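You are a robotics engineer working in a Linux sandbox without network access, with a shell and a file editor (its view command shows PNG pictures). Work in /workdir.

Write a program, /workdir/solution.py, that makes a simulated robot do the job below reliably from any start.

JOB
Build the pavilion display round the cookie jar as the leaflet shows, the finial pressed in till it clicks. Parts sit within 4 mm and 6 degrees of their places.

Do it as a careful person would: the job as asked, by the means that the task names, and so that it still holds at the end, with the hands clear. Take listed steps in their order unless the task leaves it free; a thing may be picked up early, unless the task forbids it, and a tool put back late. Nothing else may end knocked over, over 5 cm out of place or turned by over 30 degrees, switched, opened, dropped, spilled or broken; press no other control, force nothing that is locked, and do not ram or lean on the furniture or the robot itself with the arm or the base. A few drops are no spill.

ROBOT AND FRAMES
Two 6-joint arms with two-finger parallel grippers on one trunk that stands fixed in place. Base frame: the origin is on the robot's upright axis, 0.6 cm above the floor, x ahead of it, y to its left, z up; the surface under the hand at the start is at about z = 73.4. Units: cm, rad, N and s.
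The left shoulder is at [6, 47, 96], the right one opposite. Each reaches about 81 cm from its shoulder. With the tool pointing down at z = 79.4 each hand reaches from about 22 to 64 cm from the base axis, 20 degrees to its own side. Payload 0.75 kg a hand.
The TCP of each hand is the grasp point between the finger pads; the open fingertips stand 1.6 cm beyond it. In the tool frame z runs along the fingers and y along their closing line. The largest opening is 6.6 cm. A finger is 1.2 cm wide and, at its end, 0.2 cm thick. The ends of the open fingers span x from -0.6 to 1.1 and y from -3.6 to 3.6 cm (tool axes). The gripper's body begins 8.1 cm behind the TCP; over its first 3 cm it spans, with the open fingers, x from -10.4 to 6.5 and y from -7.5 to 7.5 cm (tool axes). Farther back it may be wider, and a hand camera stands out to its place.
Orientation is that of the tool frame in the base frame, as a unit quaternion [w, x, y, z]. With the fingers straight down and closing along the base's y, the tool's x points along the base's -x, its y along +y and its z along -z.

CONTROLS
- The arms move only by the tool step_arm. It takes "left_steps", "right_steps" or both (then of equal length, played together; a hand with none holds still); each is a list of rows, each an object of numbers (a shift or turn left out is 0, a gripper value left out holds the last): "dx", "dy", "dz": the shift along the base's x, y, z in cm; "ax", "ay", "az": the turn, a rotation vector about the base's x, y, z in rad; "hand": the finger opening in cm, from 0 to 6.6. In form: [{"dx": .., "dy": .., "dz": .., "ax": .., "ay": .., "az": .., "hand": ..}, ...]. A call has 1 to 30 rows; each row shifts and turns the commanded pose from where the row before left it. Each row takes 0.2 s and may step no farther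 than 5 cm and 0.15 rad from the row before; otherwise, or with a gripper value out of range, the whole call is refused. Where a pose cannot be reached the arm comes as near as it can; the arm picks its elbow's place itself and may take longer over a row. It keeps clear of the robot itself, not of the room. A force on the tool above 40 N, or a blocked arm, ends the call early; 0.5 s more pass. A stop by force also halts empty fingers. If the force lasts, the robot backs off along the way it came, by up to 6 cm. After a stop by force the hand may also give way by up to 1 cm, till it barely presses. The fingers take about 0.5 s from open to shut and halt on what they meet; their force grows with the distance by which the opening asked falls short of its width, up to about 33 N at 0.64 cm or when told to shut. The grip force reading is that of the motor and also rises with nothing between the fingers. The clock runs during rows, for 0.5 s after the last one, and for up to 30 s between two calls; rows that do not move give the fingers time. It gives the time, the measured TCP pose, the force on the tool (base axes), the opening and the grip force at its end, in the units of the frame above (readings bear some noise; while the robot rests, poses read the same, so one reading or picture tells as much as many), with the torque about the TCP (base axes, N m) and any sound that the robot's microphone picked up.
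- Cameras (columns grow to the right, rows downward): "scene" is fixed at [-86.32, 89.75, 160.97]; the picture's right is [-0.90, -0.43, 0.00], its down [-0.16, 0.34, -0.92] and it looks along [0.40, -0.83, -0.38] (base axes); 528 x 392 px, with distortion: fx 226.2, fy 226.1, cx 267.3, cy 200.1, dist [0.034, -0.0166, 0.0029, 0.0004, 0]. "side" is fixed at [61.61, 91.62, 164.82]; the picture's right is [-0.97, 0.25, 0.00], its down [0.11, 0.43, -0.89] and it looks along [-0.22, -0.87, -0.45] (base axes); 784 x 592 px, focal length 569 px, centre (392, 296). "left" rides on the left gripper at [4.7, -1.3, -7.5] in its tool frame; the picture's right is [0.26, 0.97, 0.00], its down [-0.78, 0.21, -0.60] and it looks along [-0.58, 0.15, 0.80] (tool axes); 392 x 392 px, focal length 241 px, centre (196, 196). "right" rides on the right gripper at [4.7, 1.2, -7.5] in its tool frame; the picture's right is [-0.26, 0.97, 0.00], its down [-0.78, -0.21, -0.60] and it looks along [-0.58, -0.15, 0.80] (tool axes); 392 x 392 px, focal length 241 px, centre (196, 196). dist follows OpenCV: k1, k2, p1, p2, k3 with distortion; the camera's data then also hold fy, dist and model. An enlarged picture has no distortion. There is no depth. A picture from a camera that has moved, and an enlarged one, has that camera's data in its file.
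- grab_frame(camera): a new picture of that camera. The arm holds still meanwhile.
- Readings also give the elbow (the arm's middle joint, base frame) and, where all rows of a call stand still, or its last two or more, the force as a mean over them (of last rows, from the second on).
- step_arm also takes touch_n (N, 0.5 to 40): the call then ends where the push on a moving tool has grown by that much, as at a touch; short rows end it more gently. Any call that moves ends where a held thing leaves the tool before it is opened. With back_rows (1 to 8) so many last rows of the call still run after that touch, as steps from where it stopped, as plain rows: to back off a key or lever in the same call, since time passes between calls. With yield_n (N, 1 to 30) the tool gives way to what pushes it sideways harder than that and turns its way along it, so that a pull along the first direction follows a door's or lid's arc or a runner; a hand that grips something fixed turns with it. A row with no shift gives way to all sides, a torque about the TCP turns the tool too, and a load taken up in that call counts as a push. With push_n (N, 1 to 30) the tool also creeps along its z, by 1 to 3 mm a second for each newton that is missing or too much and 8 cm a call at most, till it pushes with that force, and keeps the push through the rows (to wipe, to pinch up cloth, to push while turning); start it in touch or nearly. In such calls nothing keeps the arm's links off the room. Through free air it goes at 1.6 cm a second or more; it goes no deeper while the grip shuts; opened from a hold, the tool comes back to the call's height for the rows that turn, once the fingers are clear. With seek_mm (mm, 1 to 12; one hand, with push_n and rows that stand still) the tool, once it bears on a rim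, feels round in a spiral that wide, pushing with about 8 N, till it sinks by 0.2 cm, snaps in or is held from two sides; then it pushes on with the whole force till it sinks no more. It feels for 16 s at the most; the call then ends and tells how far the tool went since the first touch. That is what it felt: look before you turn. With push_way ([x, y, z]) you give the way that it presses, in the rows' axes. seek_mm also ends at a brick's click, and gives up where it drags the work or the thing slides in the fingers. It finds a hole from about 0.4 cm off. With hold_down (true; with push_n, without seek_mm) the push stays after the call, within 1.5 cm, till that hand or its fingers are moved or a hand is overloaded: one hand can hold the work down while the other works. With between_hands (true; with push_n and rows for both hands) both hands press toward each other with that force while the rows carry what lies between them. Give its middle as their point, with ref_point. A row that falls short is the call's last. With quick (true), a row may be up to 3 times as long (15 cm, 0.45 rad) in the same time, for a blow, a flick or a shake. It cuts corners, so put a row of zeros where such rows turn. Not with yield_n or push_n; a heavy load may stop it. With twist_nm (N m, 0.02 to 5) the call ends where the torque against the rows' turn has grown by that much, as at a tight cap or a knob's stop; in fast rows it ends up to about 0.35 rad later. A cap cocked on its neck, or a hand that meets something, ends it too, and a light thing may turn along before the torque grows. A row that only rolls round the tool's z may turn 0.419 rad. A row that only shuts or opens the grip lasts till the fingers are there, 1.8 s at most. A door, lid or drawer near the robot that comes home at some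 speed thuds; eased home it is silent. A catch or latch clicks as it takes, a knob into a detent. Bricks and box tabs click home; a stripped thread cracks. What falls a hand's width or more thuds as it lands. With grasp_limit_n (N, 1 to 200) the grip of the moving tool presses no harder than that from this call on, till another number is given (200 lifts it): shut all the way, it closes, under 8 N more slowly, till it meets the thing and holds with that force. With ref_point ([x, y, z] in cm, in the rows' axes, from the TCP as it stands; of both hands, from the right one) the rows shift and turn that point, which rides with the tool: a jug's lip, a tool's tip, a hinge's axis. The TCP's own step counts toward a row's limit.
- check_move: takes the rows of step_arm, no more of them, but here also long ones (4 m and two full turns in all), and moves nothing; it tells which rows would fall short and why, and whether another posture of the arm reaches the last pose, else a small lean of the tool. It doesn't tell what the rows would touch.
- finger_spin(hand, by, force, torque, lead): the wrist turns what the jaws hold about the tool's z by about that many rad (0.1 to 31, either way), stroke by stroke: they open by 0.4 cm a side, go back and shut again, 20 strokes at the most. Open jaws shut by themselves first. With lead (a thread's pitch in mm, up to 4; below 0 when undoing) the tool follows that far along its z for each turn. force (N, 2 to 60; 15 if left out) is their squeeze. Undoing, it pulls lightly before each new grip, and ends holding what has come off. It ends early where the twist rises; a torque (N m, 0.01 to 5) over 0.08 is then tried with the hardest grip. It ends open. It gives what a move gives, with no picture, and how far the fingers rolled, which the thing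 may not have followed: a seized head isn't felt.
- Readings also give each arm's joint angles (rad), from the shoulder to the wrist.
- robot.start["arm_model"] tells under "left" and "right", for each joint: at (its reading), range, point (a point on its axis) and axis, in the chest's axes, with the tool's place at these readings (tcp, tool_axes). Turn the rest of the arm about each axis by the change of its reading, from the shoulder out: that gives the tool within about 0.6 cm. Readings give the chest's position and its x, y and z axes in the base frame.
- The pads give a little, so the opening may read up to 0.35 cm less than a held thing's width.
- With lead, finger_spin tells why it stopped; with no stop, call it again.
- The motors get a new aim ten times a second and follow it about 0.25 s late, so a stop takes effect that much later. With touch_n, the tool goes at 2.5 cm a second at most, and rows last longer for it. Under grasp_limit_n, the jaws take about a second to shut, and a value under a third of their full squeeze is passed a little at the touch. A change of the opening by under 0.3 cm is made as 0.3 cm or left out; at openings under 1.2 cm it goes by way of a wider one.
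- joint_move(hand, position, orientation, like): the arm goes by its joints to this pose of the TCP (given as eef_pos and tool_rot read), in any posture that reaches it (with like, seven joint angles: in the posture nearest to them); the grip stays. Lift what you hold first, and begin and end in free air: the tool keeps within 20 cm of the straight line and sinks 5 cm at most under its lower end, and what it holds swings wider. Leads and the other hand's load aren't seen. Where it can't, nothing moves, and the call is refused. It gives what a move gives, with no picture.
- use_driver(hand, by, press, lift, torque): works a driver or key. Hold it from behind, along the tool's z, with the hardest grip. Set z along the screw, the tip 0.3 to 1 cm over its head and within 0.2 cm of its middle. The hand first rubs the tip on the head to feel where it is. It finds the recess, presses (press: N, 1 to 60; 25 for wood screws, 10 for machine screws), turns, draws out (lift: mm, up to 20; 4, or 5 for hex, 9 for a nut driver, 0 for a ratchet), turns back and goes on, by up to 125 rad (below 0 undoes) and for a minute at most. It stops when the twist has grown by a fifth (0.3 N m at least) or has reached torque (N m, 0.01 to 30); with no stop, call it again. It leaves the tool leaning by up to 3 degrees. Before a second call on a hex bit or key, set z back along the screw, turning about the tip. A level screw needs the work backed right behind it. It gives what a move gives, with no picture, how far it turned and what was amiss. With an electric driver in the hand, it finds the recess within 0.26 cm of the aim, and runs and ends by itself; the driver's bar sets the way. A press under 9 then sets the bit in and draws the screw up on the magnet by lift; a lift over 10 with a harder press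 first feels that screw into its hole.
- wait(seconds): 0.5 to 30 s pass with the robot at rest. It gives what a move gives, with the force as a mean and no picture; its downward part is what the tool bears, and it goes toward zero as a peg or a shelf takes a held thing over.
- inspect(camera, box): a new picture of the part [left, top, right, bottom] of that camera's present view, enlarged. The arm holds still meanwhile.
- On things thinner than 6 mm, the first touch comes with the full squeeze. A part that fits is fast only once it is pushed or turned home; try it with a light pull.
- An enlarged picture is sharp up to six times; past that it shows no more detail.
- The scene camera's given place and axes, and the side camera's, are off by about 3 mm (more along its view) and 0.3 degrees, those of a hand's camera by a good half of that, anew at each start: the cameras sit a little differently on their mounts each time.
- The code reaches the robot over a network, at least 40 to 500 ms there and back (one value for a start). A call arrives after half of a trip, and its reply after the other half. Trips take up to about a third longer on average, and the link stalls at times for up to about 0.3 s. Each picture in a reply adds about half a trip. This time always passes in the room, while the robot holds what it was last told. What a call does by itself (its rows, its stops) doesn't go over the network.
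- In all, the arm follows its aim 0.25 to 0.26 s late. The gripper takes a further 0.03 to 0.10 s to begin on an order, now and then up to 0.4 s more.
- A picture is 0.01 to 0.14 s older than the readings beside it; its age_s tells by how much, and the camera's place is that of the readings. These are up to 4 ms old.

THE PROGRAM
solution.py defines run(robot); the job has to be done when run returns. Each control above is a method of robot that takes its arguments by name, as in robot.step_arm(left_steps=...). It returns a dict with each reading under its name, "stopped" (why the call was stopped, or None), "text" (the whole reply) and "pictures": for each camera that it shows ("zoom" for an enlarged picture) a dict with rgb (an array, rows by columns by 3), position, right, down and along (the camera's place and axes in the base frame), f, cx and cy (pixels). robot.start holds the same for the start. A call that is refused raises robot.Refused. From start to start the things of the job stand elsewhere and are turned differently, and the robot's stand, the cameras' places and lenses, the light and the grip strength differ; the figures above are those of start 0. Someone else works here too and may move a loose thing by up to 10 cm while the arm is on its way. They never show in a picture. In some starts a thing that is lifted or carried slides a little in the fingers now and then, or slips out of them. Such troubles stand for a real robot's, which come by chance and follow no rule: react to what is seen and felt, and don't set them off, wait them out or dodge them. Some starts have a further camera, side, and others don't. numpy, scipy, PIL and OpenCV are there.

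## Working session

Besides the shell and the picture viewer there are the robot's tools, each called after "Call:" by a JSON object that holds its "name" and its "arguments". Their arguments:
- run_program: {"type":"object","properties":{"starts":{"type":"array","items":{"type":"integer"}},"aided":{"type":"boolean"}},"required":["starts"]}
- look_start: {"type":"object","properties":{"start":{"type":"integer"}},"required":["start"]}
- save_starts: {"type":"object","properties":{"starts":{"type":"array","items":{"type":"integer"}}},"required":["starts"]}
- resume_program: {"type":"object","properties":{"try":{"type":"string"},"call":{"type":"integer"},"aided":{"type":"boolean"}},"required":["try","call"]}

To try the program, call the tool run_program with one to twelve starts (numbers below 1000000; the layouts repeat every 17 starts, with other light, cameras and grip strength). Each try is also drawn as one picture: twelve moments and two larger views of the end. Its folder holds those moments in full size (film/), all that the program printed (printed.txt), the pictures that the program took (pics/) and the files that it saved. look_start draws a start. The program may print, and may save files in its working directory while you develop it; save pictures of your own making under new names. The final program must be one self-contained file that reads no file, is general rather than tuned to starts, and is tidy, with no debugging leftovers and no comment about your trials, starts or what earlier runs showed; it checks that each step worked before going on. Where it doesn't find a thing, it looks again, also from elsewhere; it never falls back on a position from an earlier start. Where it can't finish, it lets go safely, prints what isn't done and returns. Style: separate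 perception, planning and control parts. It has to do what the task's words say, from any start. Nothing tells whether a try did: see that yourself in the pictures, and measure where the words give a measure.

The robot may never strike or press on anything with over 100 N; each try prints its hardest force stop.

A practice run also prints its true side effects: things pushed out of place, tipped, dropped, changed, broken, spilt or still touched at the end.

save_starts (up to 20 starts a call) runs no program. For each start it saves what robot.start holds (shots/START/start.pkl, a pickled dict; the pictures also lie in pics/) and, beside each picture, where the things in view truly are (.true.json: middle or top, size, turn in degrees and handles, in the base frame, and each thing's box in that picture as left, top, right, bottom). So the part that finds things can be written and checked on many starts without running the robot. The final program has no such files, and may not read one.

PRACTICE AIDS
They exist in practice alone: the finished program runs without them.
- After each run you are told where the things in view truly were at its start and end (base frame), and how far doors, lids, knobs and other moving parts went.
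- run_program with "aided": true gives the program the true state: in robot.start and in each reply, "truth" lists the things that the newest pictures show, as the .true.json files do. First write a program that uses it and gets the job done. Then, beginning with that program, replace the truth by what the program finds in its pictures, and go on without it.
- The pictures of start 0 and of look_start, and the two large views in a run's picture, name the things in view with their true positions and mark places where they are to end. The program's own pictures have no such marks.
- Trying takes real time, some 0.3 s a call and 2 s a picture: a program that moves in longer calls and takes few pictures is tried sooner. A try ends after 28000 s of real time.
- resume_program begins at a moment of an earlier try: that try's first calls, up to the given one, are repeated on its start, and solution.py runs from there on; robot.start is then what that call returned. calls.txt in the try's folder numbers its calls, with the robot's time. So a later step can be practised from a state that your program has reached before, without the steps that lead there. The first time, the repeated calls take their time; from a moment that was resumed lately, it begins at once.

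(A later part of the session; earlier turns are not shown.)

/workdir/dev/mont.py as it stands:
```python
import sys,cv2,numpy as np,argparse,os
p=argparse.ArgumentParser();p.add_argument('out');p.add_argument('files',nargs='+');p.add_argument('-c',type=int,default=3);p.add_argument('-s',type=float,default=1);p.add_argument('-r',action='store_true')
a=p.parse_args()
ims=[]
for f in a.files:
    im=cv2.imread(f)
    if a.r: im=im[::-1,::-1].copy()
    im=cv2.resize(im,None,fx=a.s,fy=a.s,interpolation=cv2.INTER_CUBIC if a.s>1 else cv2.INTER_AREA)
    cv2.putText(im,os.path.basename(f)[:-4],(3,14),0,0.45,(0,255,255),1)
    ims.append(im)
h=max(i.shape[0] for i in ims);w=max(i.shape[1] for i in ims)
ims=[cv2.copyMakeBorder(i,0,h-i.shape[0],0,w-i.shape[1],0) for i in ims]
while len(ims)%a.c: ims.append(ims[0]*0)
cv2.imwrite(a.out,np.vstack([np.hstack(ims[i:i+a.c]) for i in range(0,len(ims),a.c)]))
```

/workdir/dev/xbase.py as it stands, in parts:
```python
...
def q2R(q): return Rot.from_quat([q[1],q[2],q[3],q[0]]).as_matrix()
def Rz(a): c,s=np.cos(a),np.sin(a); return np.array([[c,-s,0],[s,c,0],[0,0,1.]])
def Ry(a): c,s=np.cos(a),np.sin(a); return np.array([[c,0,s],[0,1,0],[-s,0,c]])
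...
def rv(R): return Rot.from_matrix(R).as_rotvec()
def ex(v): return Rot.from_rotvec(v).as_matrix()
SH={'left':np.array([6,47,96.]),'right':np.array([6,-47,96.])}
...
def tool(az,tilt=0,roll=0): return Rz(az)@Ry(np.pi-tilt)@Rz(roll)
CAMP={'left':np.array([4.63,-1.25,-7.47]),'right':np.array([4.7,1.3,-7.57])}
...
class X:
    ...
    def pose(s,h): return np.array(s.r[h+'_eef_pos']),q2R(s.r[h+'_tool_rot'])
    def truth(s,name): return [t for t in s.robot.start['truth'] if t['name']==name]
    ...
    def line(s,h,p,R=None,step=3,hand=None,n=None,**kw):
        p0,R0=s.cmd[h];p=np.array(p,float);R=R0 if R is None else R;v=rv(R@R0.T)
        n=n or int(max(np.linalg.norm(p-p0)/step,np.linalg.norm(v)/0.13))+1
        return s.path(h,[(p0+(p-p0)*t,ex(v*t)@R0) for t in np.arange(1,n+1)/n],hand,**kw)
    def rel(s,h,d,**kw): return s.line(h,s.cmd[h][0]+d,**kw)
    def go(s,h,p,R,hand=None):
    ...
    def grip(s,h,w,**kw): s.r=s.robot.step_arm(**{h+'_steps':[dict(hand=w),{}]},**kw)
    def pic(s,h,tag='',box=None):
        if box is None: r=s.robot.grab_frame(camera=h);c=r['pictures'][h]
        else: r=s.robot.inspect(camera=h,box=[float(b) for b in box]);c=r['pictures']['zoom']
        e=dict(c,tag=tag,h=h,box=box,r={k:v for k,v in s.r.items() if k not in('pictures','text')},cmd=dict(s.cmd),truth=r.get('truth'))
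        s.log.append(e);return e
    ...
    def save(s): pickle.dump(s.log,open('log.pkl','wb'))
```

Call:
{"name": "run_program", "arguments": {"starts": [0,4,15], "aided": true}}

```text
start 0: the program ran to its end; ended at 95 s after 86 calls; force stops 0; side effects: none; picture: runs/004_start0/film.png
truly, at the start (base frame, cm): pavilion plinth middle [52.3, -35.3, 74.7], turned 176.0 degrees; post middle [30.6, 12.1, 81.9], turned -89.0 degrees; post middle [30.7, 7.6, 81.9], turned -89.0 degrees; post middle [30.8, 3.1, 81.9], turned -89.0 degrees; post middle [30.8, -1.4, 81.9], turned -89.0 degrees; cookie jar middle [35.8, -34.7, 76.2], turned -91.0 degrees; long beam middle [48.8, -13.9, 74.1], turned -125.0 degrees; long beam middle [54.8, 4.7, 74.1], turned 68.0 degrees; short beam middle [28.7, -22.1, 74.1], turned -103.0 degrees; short beam middle [66.9, -15.3, 74.1], turned 127.0 degrees; wide roof middle [49.2, -63.9, 76.0], turned 111.0 degrees; steep roof middle [28.1, -51.2, 77.9], turned -152.0 degrees; finial middle [52.7, 8.0, 74.1], turned -125.0 degrees; post holder middle [30.8, 3.1, 74.5], turned -89.0 degrees; pavilion leaflet middle [76.5, -57.1, 86.6], turned -91.0 degrees
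truly, at the end (base frame, cm): pavilion plinth middle [52.3, -35.3, 74.7], turned 176.0 degrees; post middle [30.6, 12.1, 81.9], turned -89.0 degrees; post middle [30.7, 7.6, 81.9], turned -89.0 degrees; post middle [30.8, 3.1, 81.9], turned -89.0 degrees; post middle [30.8, -1.4, 81.9], turned -89.0 degrees; cookie jar middle [35.8, -34.7, 76.2], turned -91.0 degrees; long beam middle [48.8, -13.9, 74.1], turned -125.0 degrees; long beam middle [54.8, 4.7, 74.1], turned 68.0 degrees; short beam middle [28.7, -22.1, 74.1], turned -103.0 degrees; short beam middle [66.9, -15.3, 74.1], turned 127.0 degrees; wide roof middle [49.2, -63.9, 76.0], turned 111.0 degrees; steep roof middle [28.1, -51.2, 77.9], turned -152.0 degrees; finial middle [52.7, 8.0, 74.1], turned -125.0 degrees; pavilion leaflet middle [76.5, -57.1, 86.6], turned -91.0 degrees
-0.61   1.92  23.526 35.465] [1.6, 0.0, 1.2]
[0, 0.05, 0] [ 44.56 -36.52  92.02] [ 5.292 -1.72  -0.6    1.92  23.526 35.465] [1.8, 0.4, 1.2]
[0, -0.05, 0] [ 44.56 -36.52  92.02] [ 5.292 -1.67  -0.6    1.92  23.526 35.465] [1.5, 0.4, 1.5]
[0, -0.05, 0] [ 44.56 -36.52  92.02] [ 5.292 -1.62  -0.6    1.92  23.526 35.465] [1.6, -0.8, 1.0]
[0, -0.05, 0] [ 44.56 -36.52  92.02] [ 5.292 -1.57  -0.6    1.92  23.526 35.465] [5.3, 1.3, 2.8]
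[0, -0.05, 0] [ 44.56 -36.52  92.02] [ 5.292 -1.52  -0.6    1.92  23.526 35.465] [4.7, 2.1, 3.1]
[0, -0.05, 0] [ 44.56 -36.52  92.02] [ 5.292 -1.47  -0.6    1.92  23.526 35.465] [1.8, 0.7, 0.8]
[0, -0.05, 0] [ 44.56 -36.52  92.02] [ 5.292 -1.42  -0.6    1.92  23.526 35.465] [2.2, 0.4, 0.2]
[0, -0.05, 0] [ 44.57 -36.6   92.01] [ 5.302 -1.45  -0.61   1.919 23.511 35.312] [2.6, 1.5, 1.2]
[0, -0.05, 0] [ 44.57 -36.6   92.01] [ 5.302 -1.4   -0.61   1.919 23.511 35.312] [2.8, 0.6, 1.9]
[0, 0, 0.05] [ 44.57 -36.6   92.01] [ 5.302 -1.4   -0.66   1.919 23.511 35.312] [2.6, 1.1, -0.3]
[0, 0, 0.05] [ 44.57 -36.6   92.01] [ 5.302 -1.4   -0.71   1.919 23.511 35.312] [1.3, 0.5, 1.7]
[0, 0, 0.05] [ 44.57 -36.6   92.01] [ 5.302 -1.4   -0.76   1.919 23.511 35.312] [0.0, 0.9, -0.6]
[0, 0, 0.05] [ 44.55 -36.67  92.02] [ 5.282 -1.47  -0.8    2.021 23.646 35.201] [-1.8, -0.1, -0.9]
[0, 0, 0.05] [ 44.55 -36.67  92.02] [ 5.282 -1.47  -0.85   2.021 23.646 35.201] [1.4, 1.2, -0.2]
[0, 0, 0.05] [ 44.55 -36.67  92.02] [ 5.282 -1.47  -0.9    2.021 23.646 35.201] [1.8, 1.5, 0.1]
[0, 0, 0.05] [ 44.52 -36.68  92.03] [ 5.252 -1.48  -0.94   2.008 23.774 35.349] [1.2, 0.8, -0.8]
[0, 0, 0.05] [ 44.52 -36.68  92.03] [ 5.252 -1.48  -0.99   2.008 23.774 35.349] [0.7, 0.6, -1.2]
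[0, 0, -0.05] [ 44.52 -36.68  92.03] [ 5.252 -1.48  -0.94   2.008 23.774 35.349] [0.7, 1.2, -0.9]
[0, 0, -0.05] [ 44.52 -36.68  92.03] [ 5.252 -1.48  -0.89   2.008 23.774 35.349] [4.1, 1.4, 0.1]
[0, 0, -0.05] [ 44.52 -36.68  92.03] [ 5.252 -1.48  -0.84   2.008 23.774 35.349] [4.8, 1.9, -0.1]
[0, 0, -0.05] [ 44.52 -36.68  92.03] [ 5.252 -1.48  -0.79   2.008 23.774 35.349] [0.5, 0.6, -0.1]
[0, 0, -0.05] [ 44.52 -36.68  92.03] [ 5.252 -1.48  -0.74   2.008 23.774 35.349] [-0.5, 0.1, -0.4]
[0, 0, -0.05] [ 44.55 -36.67  92.01] [ 5.282 -1.47  -0.71   2.021 23.646 35.201] [7.3, 2.5, 1.5]
[0, 0, -0.05] [ 44.55 -36.67  92.01] [ 5.282 -1.47  -0.66   2.021 23.646 35.201] [5.7, 2.0, 1.8]
[0, 0, -0.05] [ 44.59 -36.66  91.99] [ 5.322 -1.46  -0.63   1.919 23.511 35.312] [6.7, 1.9, 2.3]
43.007805585861206
taken

start 4: the program ran to its end; ended at 76 s after 84 calls; force stops 0; side effects: none; picture: runs/004_start4/film.png
truly, at the start (base frame, cm): pavilion plinth middle [50.0, -39.9, 75.0], turned -6.0 degrees; post middle [33.4, 12.1, 82.2], turned -105.0 degrees; post middle [32.2, 7.8, 82.2], turned -105.0 degrees; post middle [31.0, 3.5, 82.2], turned -105.0 degrees; post middle [29.9, -0.9, 82.2], turned -105.0 degrees; cookie jar middle [39.3, -23.2, 76.5], turned -134.0 degrees; long beam middle [52.8, 8.5, 74.4], turned -29.0 degrees; long beam middle [63.7, -17.0, 74.4], turned 106.0 degrees; short beam middle [50.4, -15.1, 74.4], turned 87.0 degrees; short beam middle [39.5, 12.0, 74.4], turned -94.0 degrees; wide roof middle [39.0, -68.2, 76.3], turned 86.0 degrees; steep roof middle [28.7, -46.2, 78.2], turned -83.0 degrees; finial middle [27.1, -32.4, 74.4], turned -62.0 degrees; post holder middle [31.0, 3.5, 74.8], turned -105.0 degrees
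truly, at the end (base frame, cm): pavilion plinth middle [50.0, -39.9, 75.0], turned -6.0 degrees; post middle [33.4, 12.1, 82.2], turned -105.0 degrees; post middle [32.2, 7.8, 82.2], turned -105.0 degrees; post middle [31.0, 3.5, 82.2], turned -105.0 degrees; post middle [29.9, -0.9, 82.2], turned -105.0 degrees; cookie jar middle [39.3, -23.2, 76.5], turned -134.0 degrees; long beam middle [52.8, 8.5, 74.4], turned -29.0 degrees; long beam middle [63.7, -17.0, 74.4], turned 106.0 degrees; short beam middle [50.4, -15.1, 74.4], turned 87.0 degrees; short beam middle [39.5, 12.0, 74.4], turned -94.0 degrees; wide roof middle [39.0, -68.2, 76.3], turned 86.0 degrees; steep roof middle [28.7, -46.2, 78.2], turned -83.0 degrees; finial middle [27.1, -32.4, 74.4], turned -62.0 degrees; pavilion leaflet middle [74.0, -55.8, 86.9], turned -94.0 degrees
 [ 50.34 -40.45  86.61] [ 13.313  -2.139  -6.31  -11.286 -42.546  54.322] [5.3, -1.2, -3.7]
[0, -0.05, 0] [ 50.34 -40.45  86.61] [ 13.313  -2.089  -6.31  -11.286 -42.546  54.322] [6.3, 0.7, -4.2]
[0, -0.05, 0] [ 50.34 -40.45  86.61] [ 13.313  -2.039  -6.31  -11.286 -42.546  54.322] [6.7, 0.8, -3.7]
[0, -0.05, 0] [ 50.35 -40.5   86.63] [ 13.323  -2.039  -6.29  -11.282 -42.529  54.423] [8.3, 2.0, -4.2]
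[0, -0.05, 0] [ 50.35 -40.5   86.63] [ 13.323  -1.989  -6.29  -11.282 -42.529  54.423] [9.1, 1.5, -3.7]
[0, -0.05, 0] [ 50.37 -40.7   86.63] [ 13.343  -2.139  -6.29  -11.415 -42.424  54.431] [7.6, 2.3, -4.3]
[0, -0.05, 0] [ 50.37 -40.72  86.63] [ 13.343  -2.109  -6.29  -11.415 -42.424  54.431] [7.9, 1.3, -4.3]
[0, -0.05, 0] [ 50.33 -40.71  86.6 ] [ 13.303  -2.049  -6.32  -11.415 -42.424  54.431] [6.7, 1.6, -3.9]
[0, 0, 0.05] [ 50.33 -40.71  86.6 ] [ 13.303  -2.049  -6.37  -11.415 -42.424  54.431] [7.5, 1.2, -4.3]
[0, 0, 0.05] [ 50.32 -40.7   86.64] [ 13.293  -2.039  -6.38  -11.296 -42.267  54.389] [7.8, 1.7, -4.6]
[0, 0, 0.05] [ 50.32 -40.77  86.62] [ 13.293  -2.109  -6.45  -11.427 -42.312  54.444] [7.8, 2.4, -4.3]
[0, 0, 0.05] [ 50.32 -40.77  86.62] [ 13.293  -2.109  -6.5   -11.427 -42.312  54.444] [6.4, 2.1, -4.8]
[0, 0, 0.05] [ 50.27 -40.76  86.69] [ 13.243  -2.099  -6.48  -11.182 -42.127  54.247] [6.7, 0.9, -4.0]
[0, 0, 0.05] [ 50.29 -40.82  86.85] [ 13.263  -2.159  -6.37  -11.294 -42.418  54.436] [7.6, 1.7, -3.3]
[0, 0, 0.05] [ 50.29 -40.82  86.88] [ 13.263  -2.159  -6.39  -11.294 -42.418  54.436] [8.9, 1.9, -4.6]
[0, 0, 0.05] [ 50.28 -40.83  86.91] [ 13.253  -2.169  -6.41  -11.294 -42.418  54.436] [8.3, 1.1, -4.4]
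[0, 0, -0.05] [ 50.28 -40.83  86.91] [ 13.253  -2.169  -6.36  -11.294 -42.418  54.436] [8.5, 1.7, -5.0]
[0, 0, -0.05] [ 50.3  -40.89  86.93] [ 13.273  -2.229  -6.29  -11.296 -42.267  54.389] [8.0, 1.3, -3.1]
[0, 0, -0.05] [ 50.33 -40.89  86.96] [ 13.303  -2.229  -6.21  -11.415 -42.424  54.431] [7.2, 1.1, -3.3]
[0, 0, -0.05] [ 50.34 -40.89  86.96] [ 13.313  -2.229  -6.16  -11.276 -42.507  54.263] [7.0, 1.2, -2.9]
[0, 0, -0.05] [ 50.37 -40.91  86.99] [ 13.343  -2.249  -6.08  -11.528 -42.558  54.313] [6.2, 1.9, -3.0]
[0, 0, -0.05] [ 50.4  -40.9   87.02] [ 13.373  -2.239  -6.    -11.515 -42.669  54.3  ] [4.7, 0.7, -1.4]
[0, 0, -0.05] [ 50.4  -40.9   87.02] [ 13.373  -2.239  -5.95  -11.515 -42.669  54.3  ] [4.9, 1.0, -1.8]
[0, 0, -0.05] [ 50.45 -40.88  87.04] [ 13.423  -2.219  -5.88  -11.621 -42.937  54.328] [5.6, 2.0, -1.6]
34.29356241226196
taken

start 15: the program ran to its end; ended at 85 s after 84 calls; force stops 0; side effects: none; picture: runs/004_start15/film.png
truly, at the start (base frame, cm): pavilion plinth middle [41.3, -31.9, 75.2], turned 174.0 degrees; post middle [34.2, 10.9, 82.3], turned -102.0 degrees; post middle [33.2, 6.5, 82.3], turned -102.0 degrees; post middle [32.3, 2.1, 82.3], turned -102.0 degrees; post middle [31.3, -2.3, 82.3], turned -102.0 degrees; cookie jar middle [60.4, -34.9, 76.6], turned -120.0 degrees; long beam middle [50.8, 21.5, 74.6], turned -2.0 degrees; long beam middle [47.3, 8.6, 74.6], turned -38.0 degrees; short beam middle [32.0, 27.2, 74.6], turned -127.0 degrees; short beam middle [69.6, -21.5, 74.6], turned 161.0 degrees; wide roof middle [54.2, -57.8, 76.5], turned -86.0 degrees; steep roof middle [36.8, -50.4, 78.3], turned -169.0 degrees; finial middle [33.3, -12.5, 74.6], turned -178.0 degrees; post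 holder middle [32.3, 2.1, 75.0], turned -102.0 degrees
truly, at the end (base frame, cm): pavilion plinth middle [41.3, -31.9, 75.2], turned 174.0 degrees; post middle [34.2, 10.9, 82.3], turned -102.0 degrees; post middle [33.2, 6.5, 82.3], turned -102.0 degrees; post middle [32.3, 2.1, 82.3], turned -102.0 degrees; post middle [31.3, -2.3, 82.3], turned -102.0 degrees; cookie jar middle [60.4, -34.9, 76.6], turned -120.0 degrees; long beam middle [50.8, 21.5, 74.6], turned -2.0 degrees; long beam middle [47.3, 8.6, 74.6], turned -38.0 degrees; short beam middle [32.0, 27.2, 74.6], turned -127.0 degrees; short beam middle [69.6, -21.5, 74.6], turned 161.0 degrees; wide roof middle [54.2, -57.8, 76.5], turned -86.0 degrees; steep roof middle [36.8, -50.4, 78.3], turned -169.0 degrees; finial middle [33.3, -12.5, 74.6], turned -178.0 degrees; post holder middle [32.3, 2.1, 75.0], turned -102.0 degrees; pavilion leaflet middle [83.2, -50.4, 87.1], turned -95.0 degrees
 [ 43.52 -33.27  88.36] [ 15.108   0.215  -4.76    4.772 -41.185  41.42 ] [5.2, 2.5, -2.6]
[0, -0.05, 0] [ 43.52 -33.27  88.36] [ 15.108   0.265  -4.76    4.772 -41.185  41.42 ] [5.0, 1.0, -2.3]
[0, -0.05, 0] [ 43.52 -33.27  88.36] [ 15.108   0.315  -4.76    4.772 -41.185  41.42 ] [4.5, 1.4, -2.8]
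[0, -0.05, 0] [ 43.57 -33.28  88.4 ] [ 15.158   0.355  -4.72    4.798 -41.311  41.571] [4.0, 1.7, -2.1]
[0, -0.05, 0] [ 43.6  -33.29  88.39] [ 15.188   0.395  -4.73    4.8   -41.329  41.471] [5.8, 2.8, -3.9]
[0, -0.05, 0] [ 43.61 -33.37  88.38] [ 15.198   0.365  -4.74    4.565 -41.375  41.469] [4.5, 2.9, -4.0]
[0, -0.05, 0] [ 43.63 -33.41  88.38] [ 15.218   0.375  -4.74    4.565 -41.375  41.469] [4.7, 2.7, -3.0]
[0, -0.05, 0] [ 43.63 -33.41  88.38] [ 15.218   0.425  -4.74    4.565 -41.375  41.469] [5.5, 4.0, -2.9]
[0, 0, 0.05] [ 43.67 -33.51  88.41] [ 15.258   0.325  -4.76    4.447 -41.398  41.468] [8.5, 3.9, -3.1]
[0, 0, 0.05] [ 43.65 -33.52  88.49] [ 15.238   0.315  -4.73    4.588 -41.483  41.459] [8.0, 2.9, -3.5]
[0, 0, 0.05] [ 43.65 -33.52  88.49] [ 15.238   0.315  -4.78    4.588 -41.483  41.459] [7.6, 4.0, -4.1]
[0, 0, 0.05] [ 43.63 -33.54  88.56] [ 15.218   0.295  -4.76    4.447 -41.398  41.468] [7.6, 3.0, -3.7]
[0, 0, 0.05] [ 43.59 -33.56  88.53] [ 15.178   0.275  -4.84    4.542 -41.268  41.479] [6.4, 2.6, -4.4]
[0, 0, 0.05] [ 43.59 -33.56  88.53] [ 15.178   0.275  -4.89    4.542 -41.268  41.479] [5.0, 3.5, -4.3]
[0, 0, 0.05] [ 43.55 -33.55  88.65] [ 15.138   0.285  -4.82    4.542 -41.268  41.479] [6.6, 3.5, -4.0]
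[0, 0, 0.05] [ 43.58 -33.63  88.64] [ 15.168   0.205  -4.88    4.655 -41.208  41.419] [5.8, 3.0, -3.8]
[0, 0, -0.05] [ 43.57 -33.63  88.64] [ 15.158   0.205  -4.83    4.538 -41.231  41.418] [3.8, 2.8, -3.9]
[0, 0, -0.05] [ 43.57 -33.63  88.64] [ 15.158   0.205  -4.78    4.538 -41.231  41.418] [4.0, 2.6, -3.6]
[0, 0, -0.05] [ 43.6  -33.61  88.67] [ 15.188   0.225  -4.7     4.682 -41.352  41.47 ] [4.3, 1.7, -2.0]
[0, 0, -0.05] [ 43.63 -33.58  88.7 ] [ 15.218   0.255  -4.62    4.73  -41.585  41.35 ] [5.9, 2.4, -2.0]
[0, 0, -0.05] [ 43.63 -33.58  88.7 ] [ 15.218   0.255  -4.57    4.73  -41.585  41.35 ] [6.9, 2.4, -2.2]
[0, 0, -0.05] [ 43.63 -33.58  88.7 ] [ 15.218   0.255  -4.52    4.73  -41.585  41.35 ] [7.1, 2.4, -2.6]
[0, 0, -0.05] [ 43.65 -33.56  88.72] [ 15.238   0.275  -4.45    4.73  -41.585  41.35 ] [4.8, 2.0, -0.9]
[0, 0, -0.05] [ 43.69 -33.52  88.77] [ 15.278   0.315  -4.35    4.637 -41.733  41.24 ] [4.6, 1.7, -1.0]
39.276835680007935
taken
```

```bash
cd /workdir; ls runs; cat runs/*4_start0/printed.txt
```

```text
002_start1
003_start0
004_start0
004_start15
004_start4
0 0 30 q [ 0.339  0.058  1.932 -0.002  1.14   0.105] err [ 0.052 -0.09   0.77   0.199 -0.668 -0.742] dq [-0.002 -0.018 -0.006 -0.002  0.012  0.012] [2.2, 1.1, 3.9] 2
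0 0 24 q [ 0.314  0.23   1.897 -0.002  1.019  0.073] err [-0.7   -0.018  0.228 -0.142  0.213 -0.401] dq [ 0.005 -0.02   0.021 -0.002  0.003  0.012] [-8.3, -1.9, 0.0] 3
-0.3 0 25 q [0.302 0.482 1.421 0.017 1.531 0.052] err [-0.447 -0.027 -0.03   0.094 -0.492 -0.128] dq [ 0.002 -0.02   0.033  0.001 -0.02   0.002] [-11.2, -3.0, -0.9] 3
0 0.8 26 q [ 0.464  0.391  1.634 -0.009  1.148  1.018] err [-0.186 -0.186 -1.108 -1.262  1.43   0.079] dq [ 0.002  0.027 -0.004 -0.009  0.008  0.004] [11.2, 5.1, -1.6] 5
0 1.6 26 q [ 0.454  0.634  1.187 -0.016  1.335  1.801] err [-0.413 -0.097 -0.198 -1.181  0.36   0.566] dq [ 0.008 -0.003  0.011 -0.016  0.006  0.002] [-12.9, -5.7, -1.6] 6
0.4 1.6 26 q [ 0.52   0.288  1.845 -0.195  0.675  2.007] err [-0.081 -0.16  -1.117 -1.986  1.808 -0.512] dq [ 0.007  0.034 -0.02  -0.023  0.032  0.024] [9.3, 4.5, -2.2] 7
0.4 2.8 26 q [ 0.276  0.382  1.552 -0.03   0.838  2.836] err [-0.417  0.007 -0.197 -1.244  1.637  0.264] dq [ 0.008  0.005 -0.01  -0.019  0.036  0.009] [-10.9, -3.6, -1.6] 8
unreachable [ 49.98  -34.929  92.979] [ 0.277  0.062  2.181 -0.212  0.101  3.032]
1.2 2.8 28 q [ 0.295 -0.033  2.637  0.086 -0.604  2.749] err [ 0.325 -0.086 -0.466 -0.924  3.281 -0.399] dq [-0.005 -0.01  -0.032  0.01   0.101 -0.012] [8.2, 1.6, -5.0] 9
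0.3 1 30 q [ 0.428  0.031  2.36   0.168 -0.016  1.998] err [  2.715  -4.518  -1.217  39.54  -10.876 -48.246] dq [-0.178 -0.09   0.376  0.319 -0.776  0.545] [-7.4, -2.8, 0.2] 11
0 -0.8 26 q [-0.143  0.565  1.429  0.305  1.546 -0.248] err [  2.658  -4.005  -1.208   9.298  28.117 -56.891] dq [-0.249  0.331 -0.409  0.305  0.476  0.694] [-12.3, 1.7, -0.8] 13
0 -1.6 26 q [-0.061  1.061  0.506 -0.007  2.079 -0.897] err [  2.792  -4.208  -1.368 -13.168  27.056 -56.847] dq [-0.084  0.603 -0.979 -0.007  0.88   0.928] [-22.1, 0.5, -1.6] 14
0.4 -1.6 26 q [-0.136  0.567  1.475  0.094  1.265 -1.044] err [  2.734  -4.165  -2.582   7.403  34.122 -54.49 ] dq [-0.075  0.401 -0.606 -0.144  0.741  1.048] [12.4, -1.3, -1.9] 15
0.4 -2.8 26 q [ 0.178  0.614  1.23  -0.393  1.234 -1.66 ] err [  2.514  -4.356  -1.428  -6.127   4.41  -63.896] dq [ 0.069  0.266 -0.404 -0.471  0.469  1.324] [-13.3, -3.4, 0.6] 16
0.8 -2.8 26 q [ 0.051  0.293  2.229  3.051  0.515 -0.321] err [  5.291  -1.683  -1.591 -30.258 -23.706  15.452] dq [-0.     0.22   0.007  1.86   0.364 -2.479] [7.4, 0.0, -6.1] 20
0.3 -1 30 q [ 0.103  0.25   1.916 -0.38   0.927 -1.499] err [  5.164  -1.547  -1.291 -26.852  13.493  29.919] dq [ 0.163  0.275 -0.324 -0.529  0.281 -0.085] [10.7, 0.0, -1.8] 23
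0.3 0 30 q [ 0.255  0.248  1.915  0.003  1.103 -0.635] err [ 5.279 -1.722 -1.086 -8.8   21.98  36.881] dq [-0.124  0.374 -0.479  0.074  0.526 -0.82 ] [10.3, 2.7, -1.4] 24
0 0 30 q [ 0.255  0.471  1.421  0.007  1.648 -0.62 ] err [ 5.072 -1.62  -0.53   1.73  23.136 35.433] dq [-0.086  0.395 -0.517  0.007  0.52  -0.713] [-11.4, -3.2, -0.8] 25
small moves
[0.05, 0, 0] [ 44.44 -36.82  92.16] [ 5.122 -1.62  -0.46   1.831 23.264 35.427] [-12.0, -2.7, -1.6]
[0.05, 0, 0] [ 44.52 -36.8   92.17] [ 5.152 -1.6   -0.45   1.831 23.264 35.427] [-12.0, -3.4, -0.7]
[0.05, 0, 0] [ 44.52 -36.8   92.17] [ 5.102 -1.6   -0.45   1.831 23.264 35.427] [-12.5, -3.4, -0.7]
[0.05, 0, 0] [ 44.6  -36.75  92.18] [ 5.132 -1.55  -0.44   1.831 23.264 35.427] [-12.8, -2.7, -1.8]
[0.05, 0, 0] [ 44.6  -36.75  92.18] [ 5.082 -1.55  -0.44   1.831 23.264 35.427] [-12.1, -2.6, -0.5]
[0.05, 0, 0] [ 44.67 -36.76  92.15] [ 5.102 -1.56  -0.47   1.831 23.264 35.427] [-12.5, -2.4, -2.0]
[0.05, 0, 0] [ 44.67 -36.76  92.15] [ 5.052 -1.56  -0.47   1.831 23.264 35.427] [-12.8, -3.1, -1.0]
[0.05, 0, 0] [ 44.76 -36.72  92.16] [ 5.092 -1.52  -0.46   1.831 23.264 35.427] [-12.3, -2.7, -2.1]
[-0.05, 0, 0] [ 44.76 -36.72  92.16] [ 5.142 -1.52  -0.46   1.831 23.264 35.427] [-11.7, -3.0, -1.8]
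[-0.05, 0, 0] [ 44.77 -36.72  92.16] [ 5.202 -1.52  -0.46   1.831 23.264 35.427] [-5.5, -1.3, -0.1]
[-0.05, 0, 0] [ 44.77 -36.72  92.16] [ 5.252 -1.52  -0.46   1.831 23.264 35.427] [-4.3, -1.7, -0.3]
[-0.05, 0, 0] [ 44.77 -36.72  92.16] [ 5.302 -1.52  -0.46   1.831 23.264 35.427] [2.1, 0.3, 1.6]
[-0.05, 0, 0] [ 44.76 -36.72  92.16] [ 5.342 -1.52  -0.46   1.831 23.264 35.427] [2.4, 1.1, 2.5]
[-0.05, 0, 0] [ 44.76 -36.72  92.16] [ 5.392 -1.52  -0.46   1.831 23.264 35.427] [2.3, -0.2, 0.9]
[-0.05, 0, 0] [ 44.69 -36.74  92.13] [ 5.372 -1.54  -0.49   1.802 23.49  35.418] [6.1, 1.9, 2.1]
[-0.05, 0, 0] [ 44.63 -36.76  92.04] [ 5.362 -1.56  -0.58   1.803 23.498 35.313] [6.4, 2.5, 2.4]
[0, 0.05, 0] [ 44.62 -36.75  92.03] [ 5.352 -1.6   -0.59   1.919 23.511 35.312] [6.3, 1.1, 3.2]
[0, 0.05, 0] [ 44.62 -36.75  92.02] [ 5.352 -1.65  -0.6    1.919 23.511 35.312] [6.2, 1.3, 3.0]
[0, 0.05, 0] [ 44.62 -36.75  92.02] [ 5.352 -1.7   -0.6    1.919 23.511 35.312] [4.5, 1.1, 1.4]
[0, 0.05, 0] [ 44.61 -36.66  92.  ] [ 5.342 -1.66  -0.62   1.92  23.526 35.465] [-1.1, -1.0, 0.4]
[0, 0.05, 0] [ 44.6  -36.66  92.  ] [ 5.332 -1.71  -0.62   1.92  23.526 35.465] [-0.8, -1.1, 0.8]
[0, 0.05, 0] [ 44.59 -36.59  92.01] [ 5.322 -1.69  -0.61   1.92  23.526 35.465] [1.5, -0.2, 0.7]
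[0, 0.05, 0] [ 44.59 -36.59  92.01] [ 5.322 -1.74  -0.61   1.92  23.526 35.465] [1.6, 0.0, 1.2]
[0, 0.05, 0] [ 44.56 -36.52  92.02] [ 5.292 -1.72  -0.6    1.92  23.526 35.465] [1.8, 0.4, 1.2]
[0, -0.05, 0] [ 44.56 -36.52  92.02] [ 5.292 -1.67  -0.6    1.92  23.526 35.465] [1.5, 0.4, 1.5]
[0, -0.05, 0] [ 44.56 -36.52  92.02] [ 5.292 -1.62  -0.6    1.92  23.526 35.465] [1.6, -0.8, 1.0]
[0, -0.05, 0] [ 44.56 -36.52  92.02] [ 5.292 -1.57  -0.6    1.92  23.526 35.465] [5.3, 1.3, 2.8]
[0, -0.05, 0] [ 44.56 -36.52  92.02] [ 5.292 -1.52  -0.6    1.92  23.526 35.465] [4.7, 2.1, 3.1]
[0, -0.05, 0] [ 44.56 -36.52  92.02] [ 5.292 -1.47  -0.6    1.92  23.526 35.465] [1.8, 0.7, 0.8]
[0, -0.05, 0] [ 44.56 -36.52  92.02] [ 5.292 -1.42  -0.6    1.92  23.526 35.465] [2.2, 0.4, 0.2]
[0, -0.05, 0] [ 44.57 -36.6   92.01] [ 5.302 -1.45  -0.61   1.919 23.511 35.312] [2.6, 1.5, 1.2]
[0, -0.05, 0] [ 44.57 -36.6   92.01] [ 5.302 -1.4   -0.61   1.919 23.511 35.312] [2.8, 0.6, 1.9]
[0, 0, 0.05] [ 44.57 -36.6   92.01] [ 5.302 -1.4   -0.66   1.919 23.511 35.312] [2.6, 1.1, -0.3]
[0, 0, 0.05] [ 44.57 -36.6   92.01] [ 5.302 -1.4   -0.71   1.919 23.511 35.312] [1.3, 0.5, 1.7]
[0, 0, 0.05] [ 44.57 -36.6   92.01] [ 5.302 -1.4   -0.76   1.919 23.511 35.312] [0.0, 0.9, -0.6]
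[0, 0, 0.05] [ 44.55 -36.67  92.02] [ 5.282 -1.47  -0.8    2.021 23.646 35.201] [-1.8, -0.1, -0.9]
[0, 0, 0.05] [ 44.55 -36.67  92.02] [ 5.282 -1.47  -0.85   2.021 23.646 35.201] [1.4, 1.2, -0.2]
[0, 0, 0.05] [ 44.55 -36.67  92.02] [ 5.282 -1.47  -0.9    2.021 23.646 35.201] [1.8, 1.5, 0.1]
[0, 0, 0.05] [ 44.52 -36.68  92.03] [ 5.252 -1.48  -0.94   2.008 23.774 35.349] [1.2, 0.8, -0.8]
[0, 0, 0.05] [ 44.52 -36.68  92.03] [ 5.252 -1.48  -0.99   2.008 23.774 35.349] [0.7, 0.6, -1.2]
[0, 0, -0.05] [ 44.52 -36.68  92.03] [ 5.252 -1.48  -0.94   2.008 23.774 35.349] [0.7, 1.2, -0.9]
[0, 0, -0.05] [ 44.52 -36.68  92.03] [ 5.252 -1.48  -0.89   2.008 23.774 35.349] [4.1, 1.4, 0.1]
[0, 0, -0.05] [ 44.52 -36.68  92.03] [ 5.252 -1.48  -0.84   2.008 23.774 35.349] [4.8, 1.9, -0.1]
[0, 0, -0.05] [ 44.52 -36.68  92.03] [ 5.252 -1.48  -0.79   2.008 23.774 35.349] [0.5, 0.6, -0.1]
[0, 0, -0.05] [ 44.52 -36.68  92.03] [ 5.252 -1.48  -0.74   2.008 23.774 35.349] [-0.5, 0.1, -0.4]
[0, 0, -0.05] [ 44.55 -36.67  92.01] [ 5.282 -1.47  -0.71   2.021 23.646 35.201] [7.3, 2.5, 1.5]
[0, 0, -0.05] [ 44.55 -36.67  92.01] [ 5.282 -1.47  -0.66   2.021 23.646 35.201] [5.7, 2.0, 1.8]
[0, 0, -0.05] [ 44.59 -36.66  91.99] [ 5.322 -1.46  -0.63   1.919 23.511 35.312] [6.7, 1.9, 2.3]
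43.007805585861206
taken
```

```bash
cd /workdir; cat >> dev/xbase.py <<'E'
    def settle(s,h,p,R,n=3,hand=None):
        for i in range(n):
            pm,Rm=s.pose(h);s.line(h,s.cmd[h][0]+(p-pm),ex(rv(R@Rm.T))@s.cmd[h][1],hand=hand)
    def zoom(s,h,P,mag,tag=''):
        if h in SH:
            p,R=s.pose(h);c=s.robot.start['pictures'][h];R0=q2R(s.robot.start[h+'_tool_rot'])
            Rc=R@R0.T@np.c_[c['right'],c['down'],c['along']];pc=p+R@CAMP[h]
        else:
            c=s.robot.start['pictures'][h];Rc=np.c_[c['right'],c['down'],c['along']];pc=c['position']
        v=Rc.T@(np.array(P)-pc);H,W=c['rgb'].shape[:2]
        u=np.clip(v[0]/v[2]*c['f']+c['cx'],W/2/mag,W-W/2/mag);w=np.clip(v[1]/v[2]*c['f']+c['cy'],H/2/mag,H-H/2/mag)
        return s.pic(h,tag,np.round([u-W/2/mag,w-H/2/mag,u+W/2/mag,w+H/2/mag]))
_f=open('out.txt','w')
import builtins
def print(*a): builtins.print(*a,file=_f,flush=True)
def down(yaw): return Rz(yaw)@Ry(np.pi)
def wrap(a,p=2*np.pi): return (a+p/2)%p-p/2
E
cat > dev/x2.py <<'E'
def run(robot):
    x=X(robot);h='right';t0=time.time()
    x.go('left',[42,8,103],tool(-1.2,0.75,0))
    print(x.r['text'])
    def show(name,zg,zoff,mag,i=0,tilt=0,opn=6.6):
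        t=x.truth(name)[i];c=np.array(t['centre']);c[2]=t['foot_top_z'][1]+zg
        az=np.arctan2(c[1]+47,c[0]-6)
        R=down(az+wrap(np.radians(t['yaw'])-az,np.pi)) if 'roof' in name else tool(az,tilt)
        x.go(h,[c[0],c[1],100],R,hand=opn);x.pic(h,name)
        x.line(h,c+[0,0,8]);x.settle(h,c+[0,0,8],R,1);x.pic(h,name)
        x.zoom(h,c-[0,0,zg],2.5,name)
        x.settle(h,c+[0,0,2],R,1);x.pic(h,name);x.settle(h,c,R,2);x.pic(h,name)
        x.zoom('side',c,6,name)
        x.grip(h,0);print(name,x.r['text']);x.pic(h,name+' held')
        keep=x.cmd[h]
        x.rel(h,[0,0,20]);x.pic(h,name+' held');up=x.cmd[h]
        for tl in (0.15,0.8):
            x.go(h,[42,-28,116],tool(1.2,tl,-.7))
            P=x.pose(h)[0]+x.pose(h)[1]@R.T@[0,0,-zoff]
            x.pic('left',name+' under');x.zoom('left',P,mag,name+' under')
        x.go(h,*up);x.line(h,keep[0]+[0,0,1]);x.line(h,keep[0],step=.3);x.grip(h,opn);x.rel(h,[0,0,20])
    show('wide roof',0.5,5,2)
    show('steep roof',0.4,9,4)
    show('cookie jar',0,5,4)
    show('post',-6,8,5,3,0.2,3)
    x.save()
E
cat dev/xbase.py dev/x2.py > solution.py
```

```text
(no output)
```

Call:
{"name": "run_program", "arguments": {"starts": [0], "aided": true}}

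```text
start 0: the program ran to its end; ended at 124 s after 109 calls; force stops 0; side effects: none; picture: runs/005_start0/film.png
truly, at the start (base frame, cm): pavilion plinth middle [52.3, -35.3, 74.7], turned 176.0 degrees; post middle [30.6, 12.1, 81.9], turned -89.0 degrees; post middle [30.7, 7.6, 81.9], turned -89.0 degrees; post middle [30.8, 3.1, 81.9], turned -89.0 degrees; post middle [30.8, -1.4, 81.9], turned -89.0 degrees; cookie jar middle [35.8, -34.7, 76.2], turned -91.0 degrees; long beam middle [48.8, -13.9, 74.1], turned -125.0 degrees; long beam middle [54.8, 4.7, 74.1], turned 68.0 degrees; short beam middle [28.7, -22.1, 74.1], turned -103.0 degrees; short beam middle [66.9, -15.3, 74.1], turned 127.0 degrees; wide roof middle [49.2, -63.9, 76.0], turned 111.0 degrees; steep roof middle [28.1, -51.2, 77.9], turned -152.0 degrees; finial middle [52.7, 8.0, 74.1], turned -125.0 degrees; post holder middle [30.8, 3.1, 74.5], turned -89.0 degrees; pavilion leaflet middle [76.5, -57.1, 86.6], turned -91.0 degrees
truly, at the end (base frame, cm): pavilion plinth middle [52.3, -35.3, 74.7], turned 176.0 degrees; post middle [30.6, 12.0, 81.9], turned -90.0 degrees; post middle [30.6, 7.5, 81.9], turned -90.0 degrees; post middle [30.6, 3.0, 81.9], turned -90.0 degrees; post middle [31.0, -0.8, 83.5], turned -87.0 degrees; cookie jar middle [35.8, -34.6, 76.2], turned -92.0 degrees; long beam middle [48.8, -13.9, 74.1], turned -125.0 degrees; long beam middle [54.8, 4.7, 74.1], turned 68.0 degrees; short beam middle [28.7, -22.1, 74.1], turned -103.0 degrees; short beam middle [66.9, -15.3, 74.1], turned 127.0 degrees; wide roof middle [49.2, -63.9, 76.0], turned 110.0 degrees; steep roof middle [28.1, -51.1, 77.9], turned -152.0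 degrees; finial middle [52.7, 8.0, 74.1], turned -125.0 degrees; post holder middle [30.6, 2.9, 74.5], turned -90.0 degrees
```

```bash
cd /workdir; D=runs/005_start0; grep -v -E "^(left_|chest|time|right_(eef|tool|elb|joint|ft))" $D/out.txt; python3 dev/mont.py pics/m.png $(ls $D/pics/*.png | grep -v 000_ | python3 -c "
import sys,cv2
print(*[f for f in sys.stdin.read().split() if cv2.imread(f).shape[0]==392])") -c 11 -s 0.45 -r
```

```text
right_contact_force: [-1.7, 0.3, -1.1]
right_width: 6.6
right_grip_force: 0.1
left joints allow a turn about the tool's z of: [2.269, -3.84]
wide roof time_s: 13.7
right_contact_force: [-1.8, 0.1, 0.9]
right_mean force: [-1.16, 0.07, 0.72]
right_width: 3.56
right_grip_force: 32.9
right joints allow a turn about the tool's z of: [2.094, -3.84]
steep roof time_s: 48.6
right_contact_force: [3.5, -0.9, 3.2]
right_mean force: [2.72, -0.94, 2.8]
right_width: 1.47
right_grip_force: 32.9
right joints allow a turn about the tool's z of: [3.665, -2.269]
cookie jar time_s: 76.9
right_contact_force: [-6.0, -2.4, 3.1]
right_mean force: [-5.06, -2.06, 3.07]
right_width: 5.32
right_grip_force: 33.3
right joints allow a turn about the tool's z of: [2.967, -2.967]
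post time_s: 106.0
right_contact_force: [2.6, 6.0, 6.2]
right_mean force: [1.93, 3.96, 4.93]
right_width: 1.54
right_grip_force: 32.8
right joints allow a turn about the tool's z of: [2.967, -2.967]
```

View /workdir/pics/m.png

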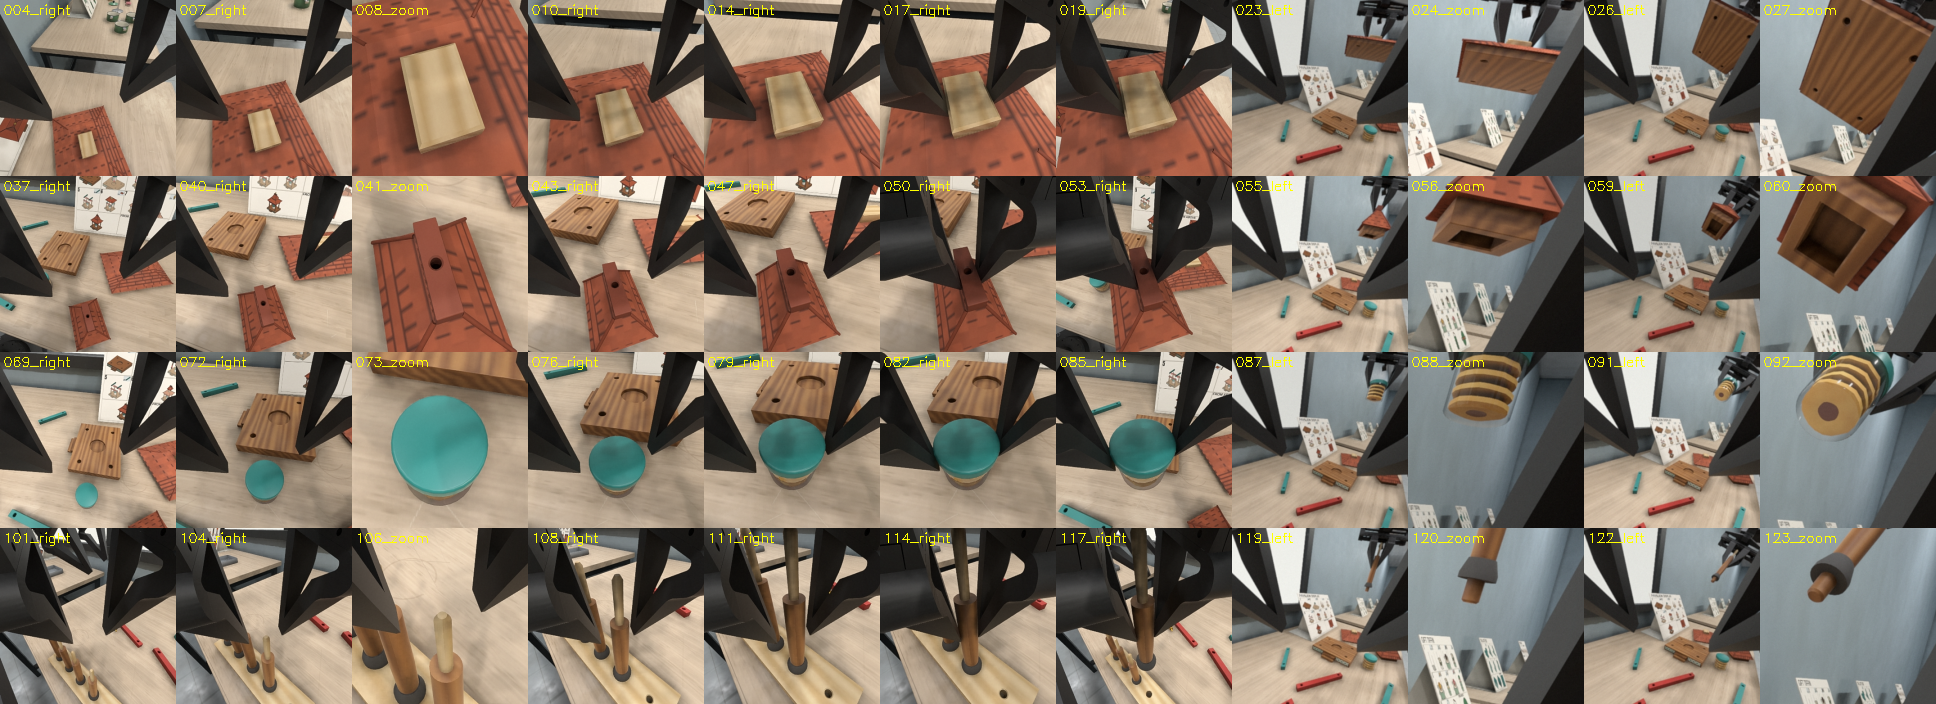

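```bash
cd /workdir; D=runs/005_start0/pics; python3 dev/mont.py pics/m.png $D/{008,024,027,041,056,060,106,120}_zoom.png $D/{017,050,114,082}_right.png -c 4 -s 1.2 -r
```

```text
(no output)
```

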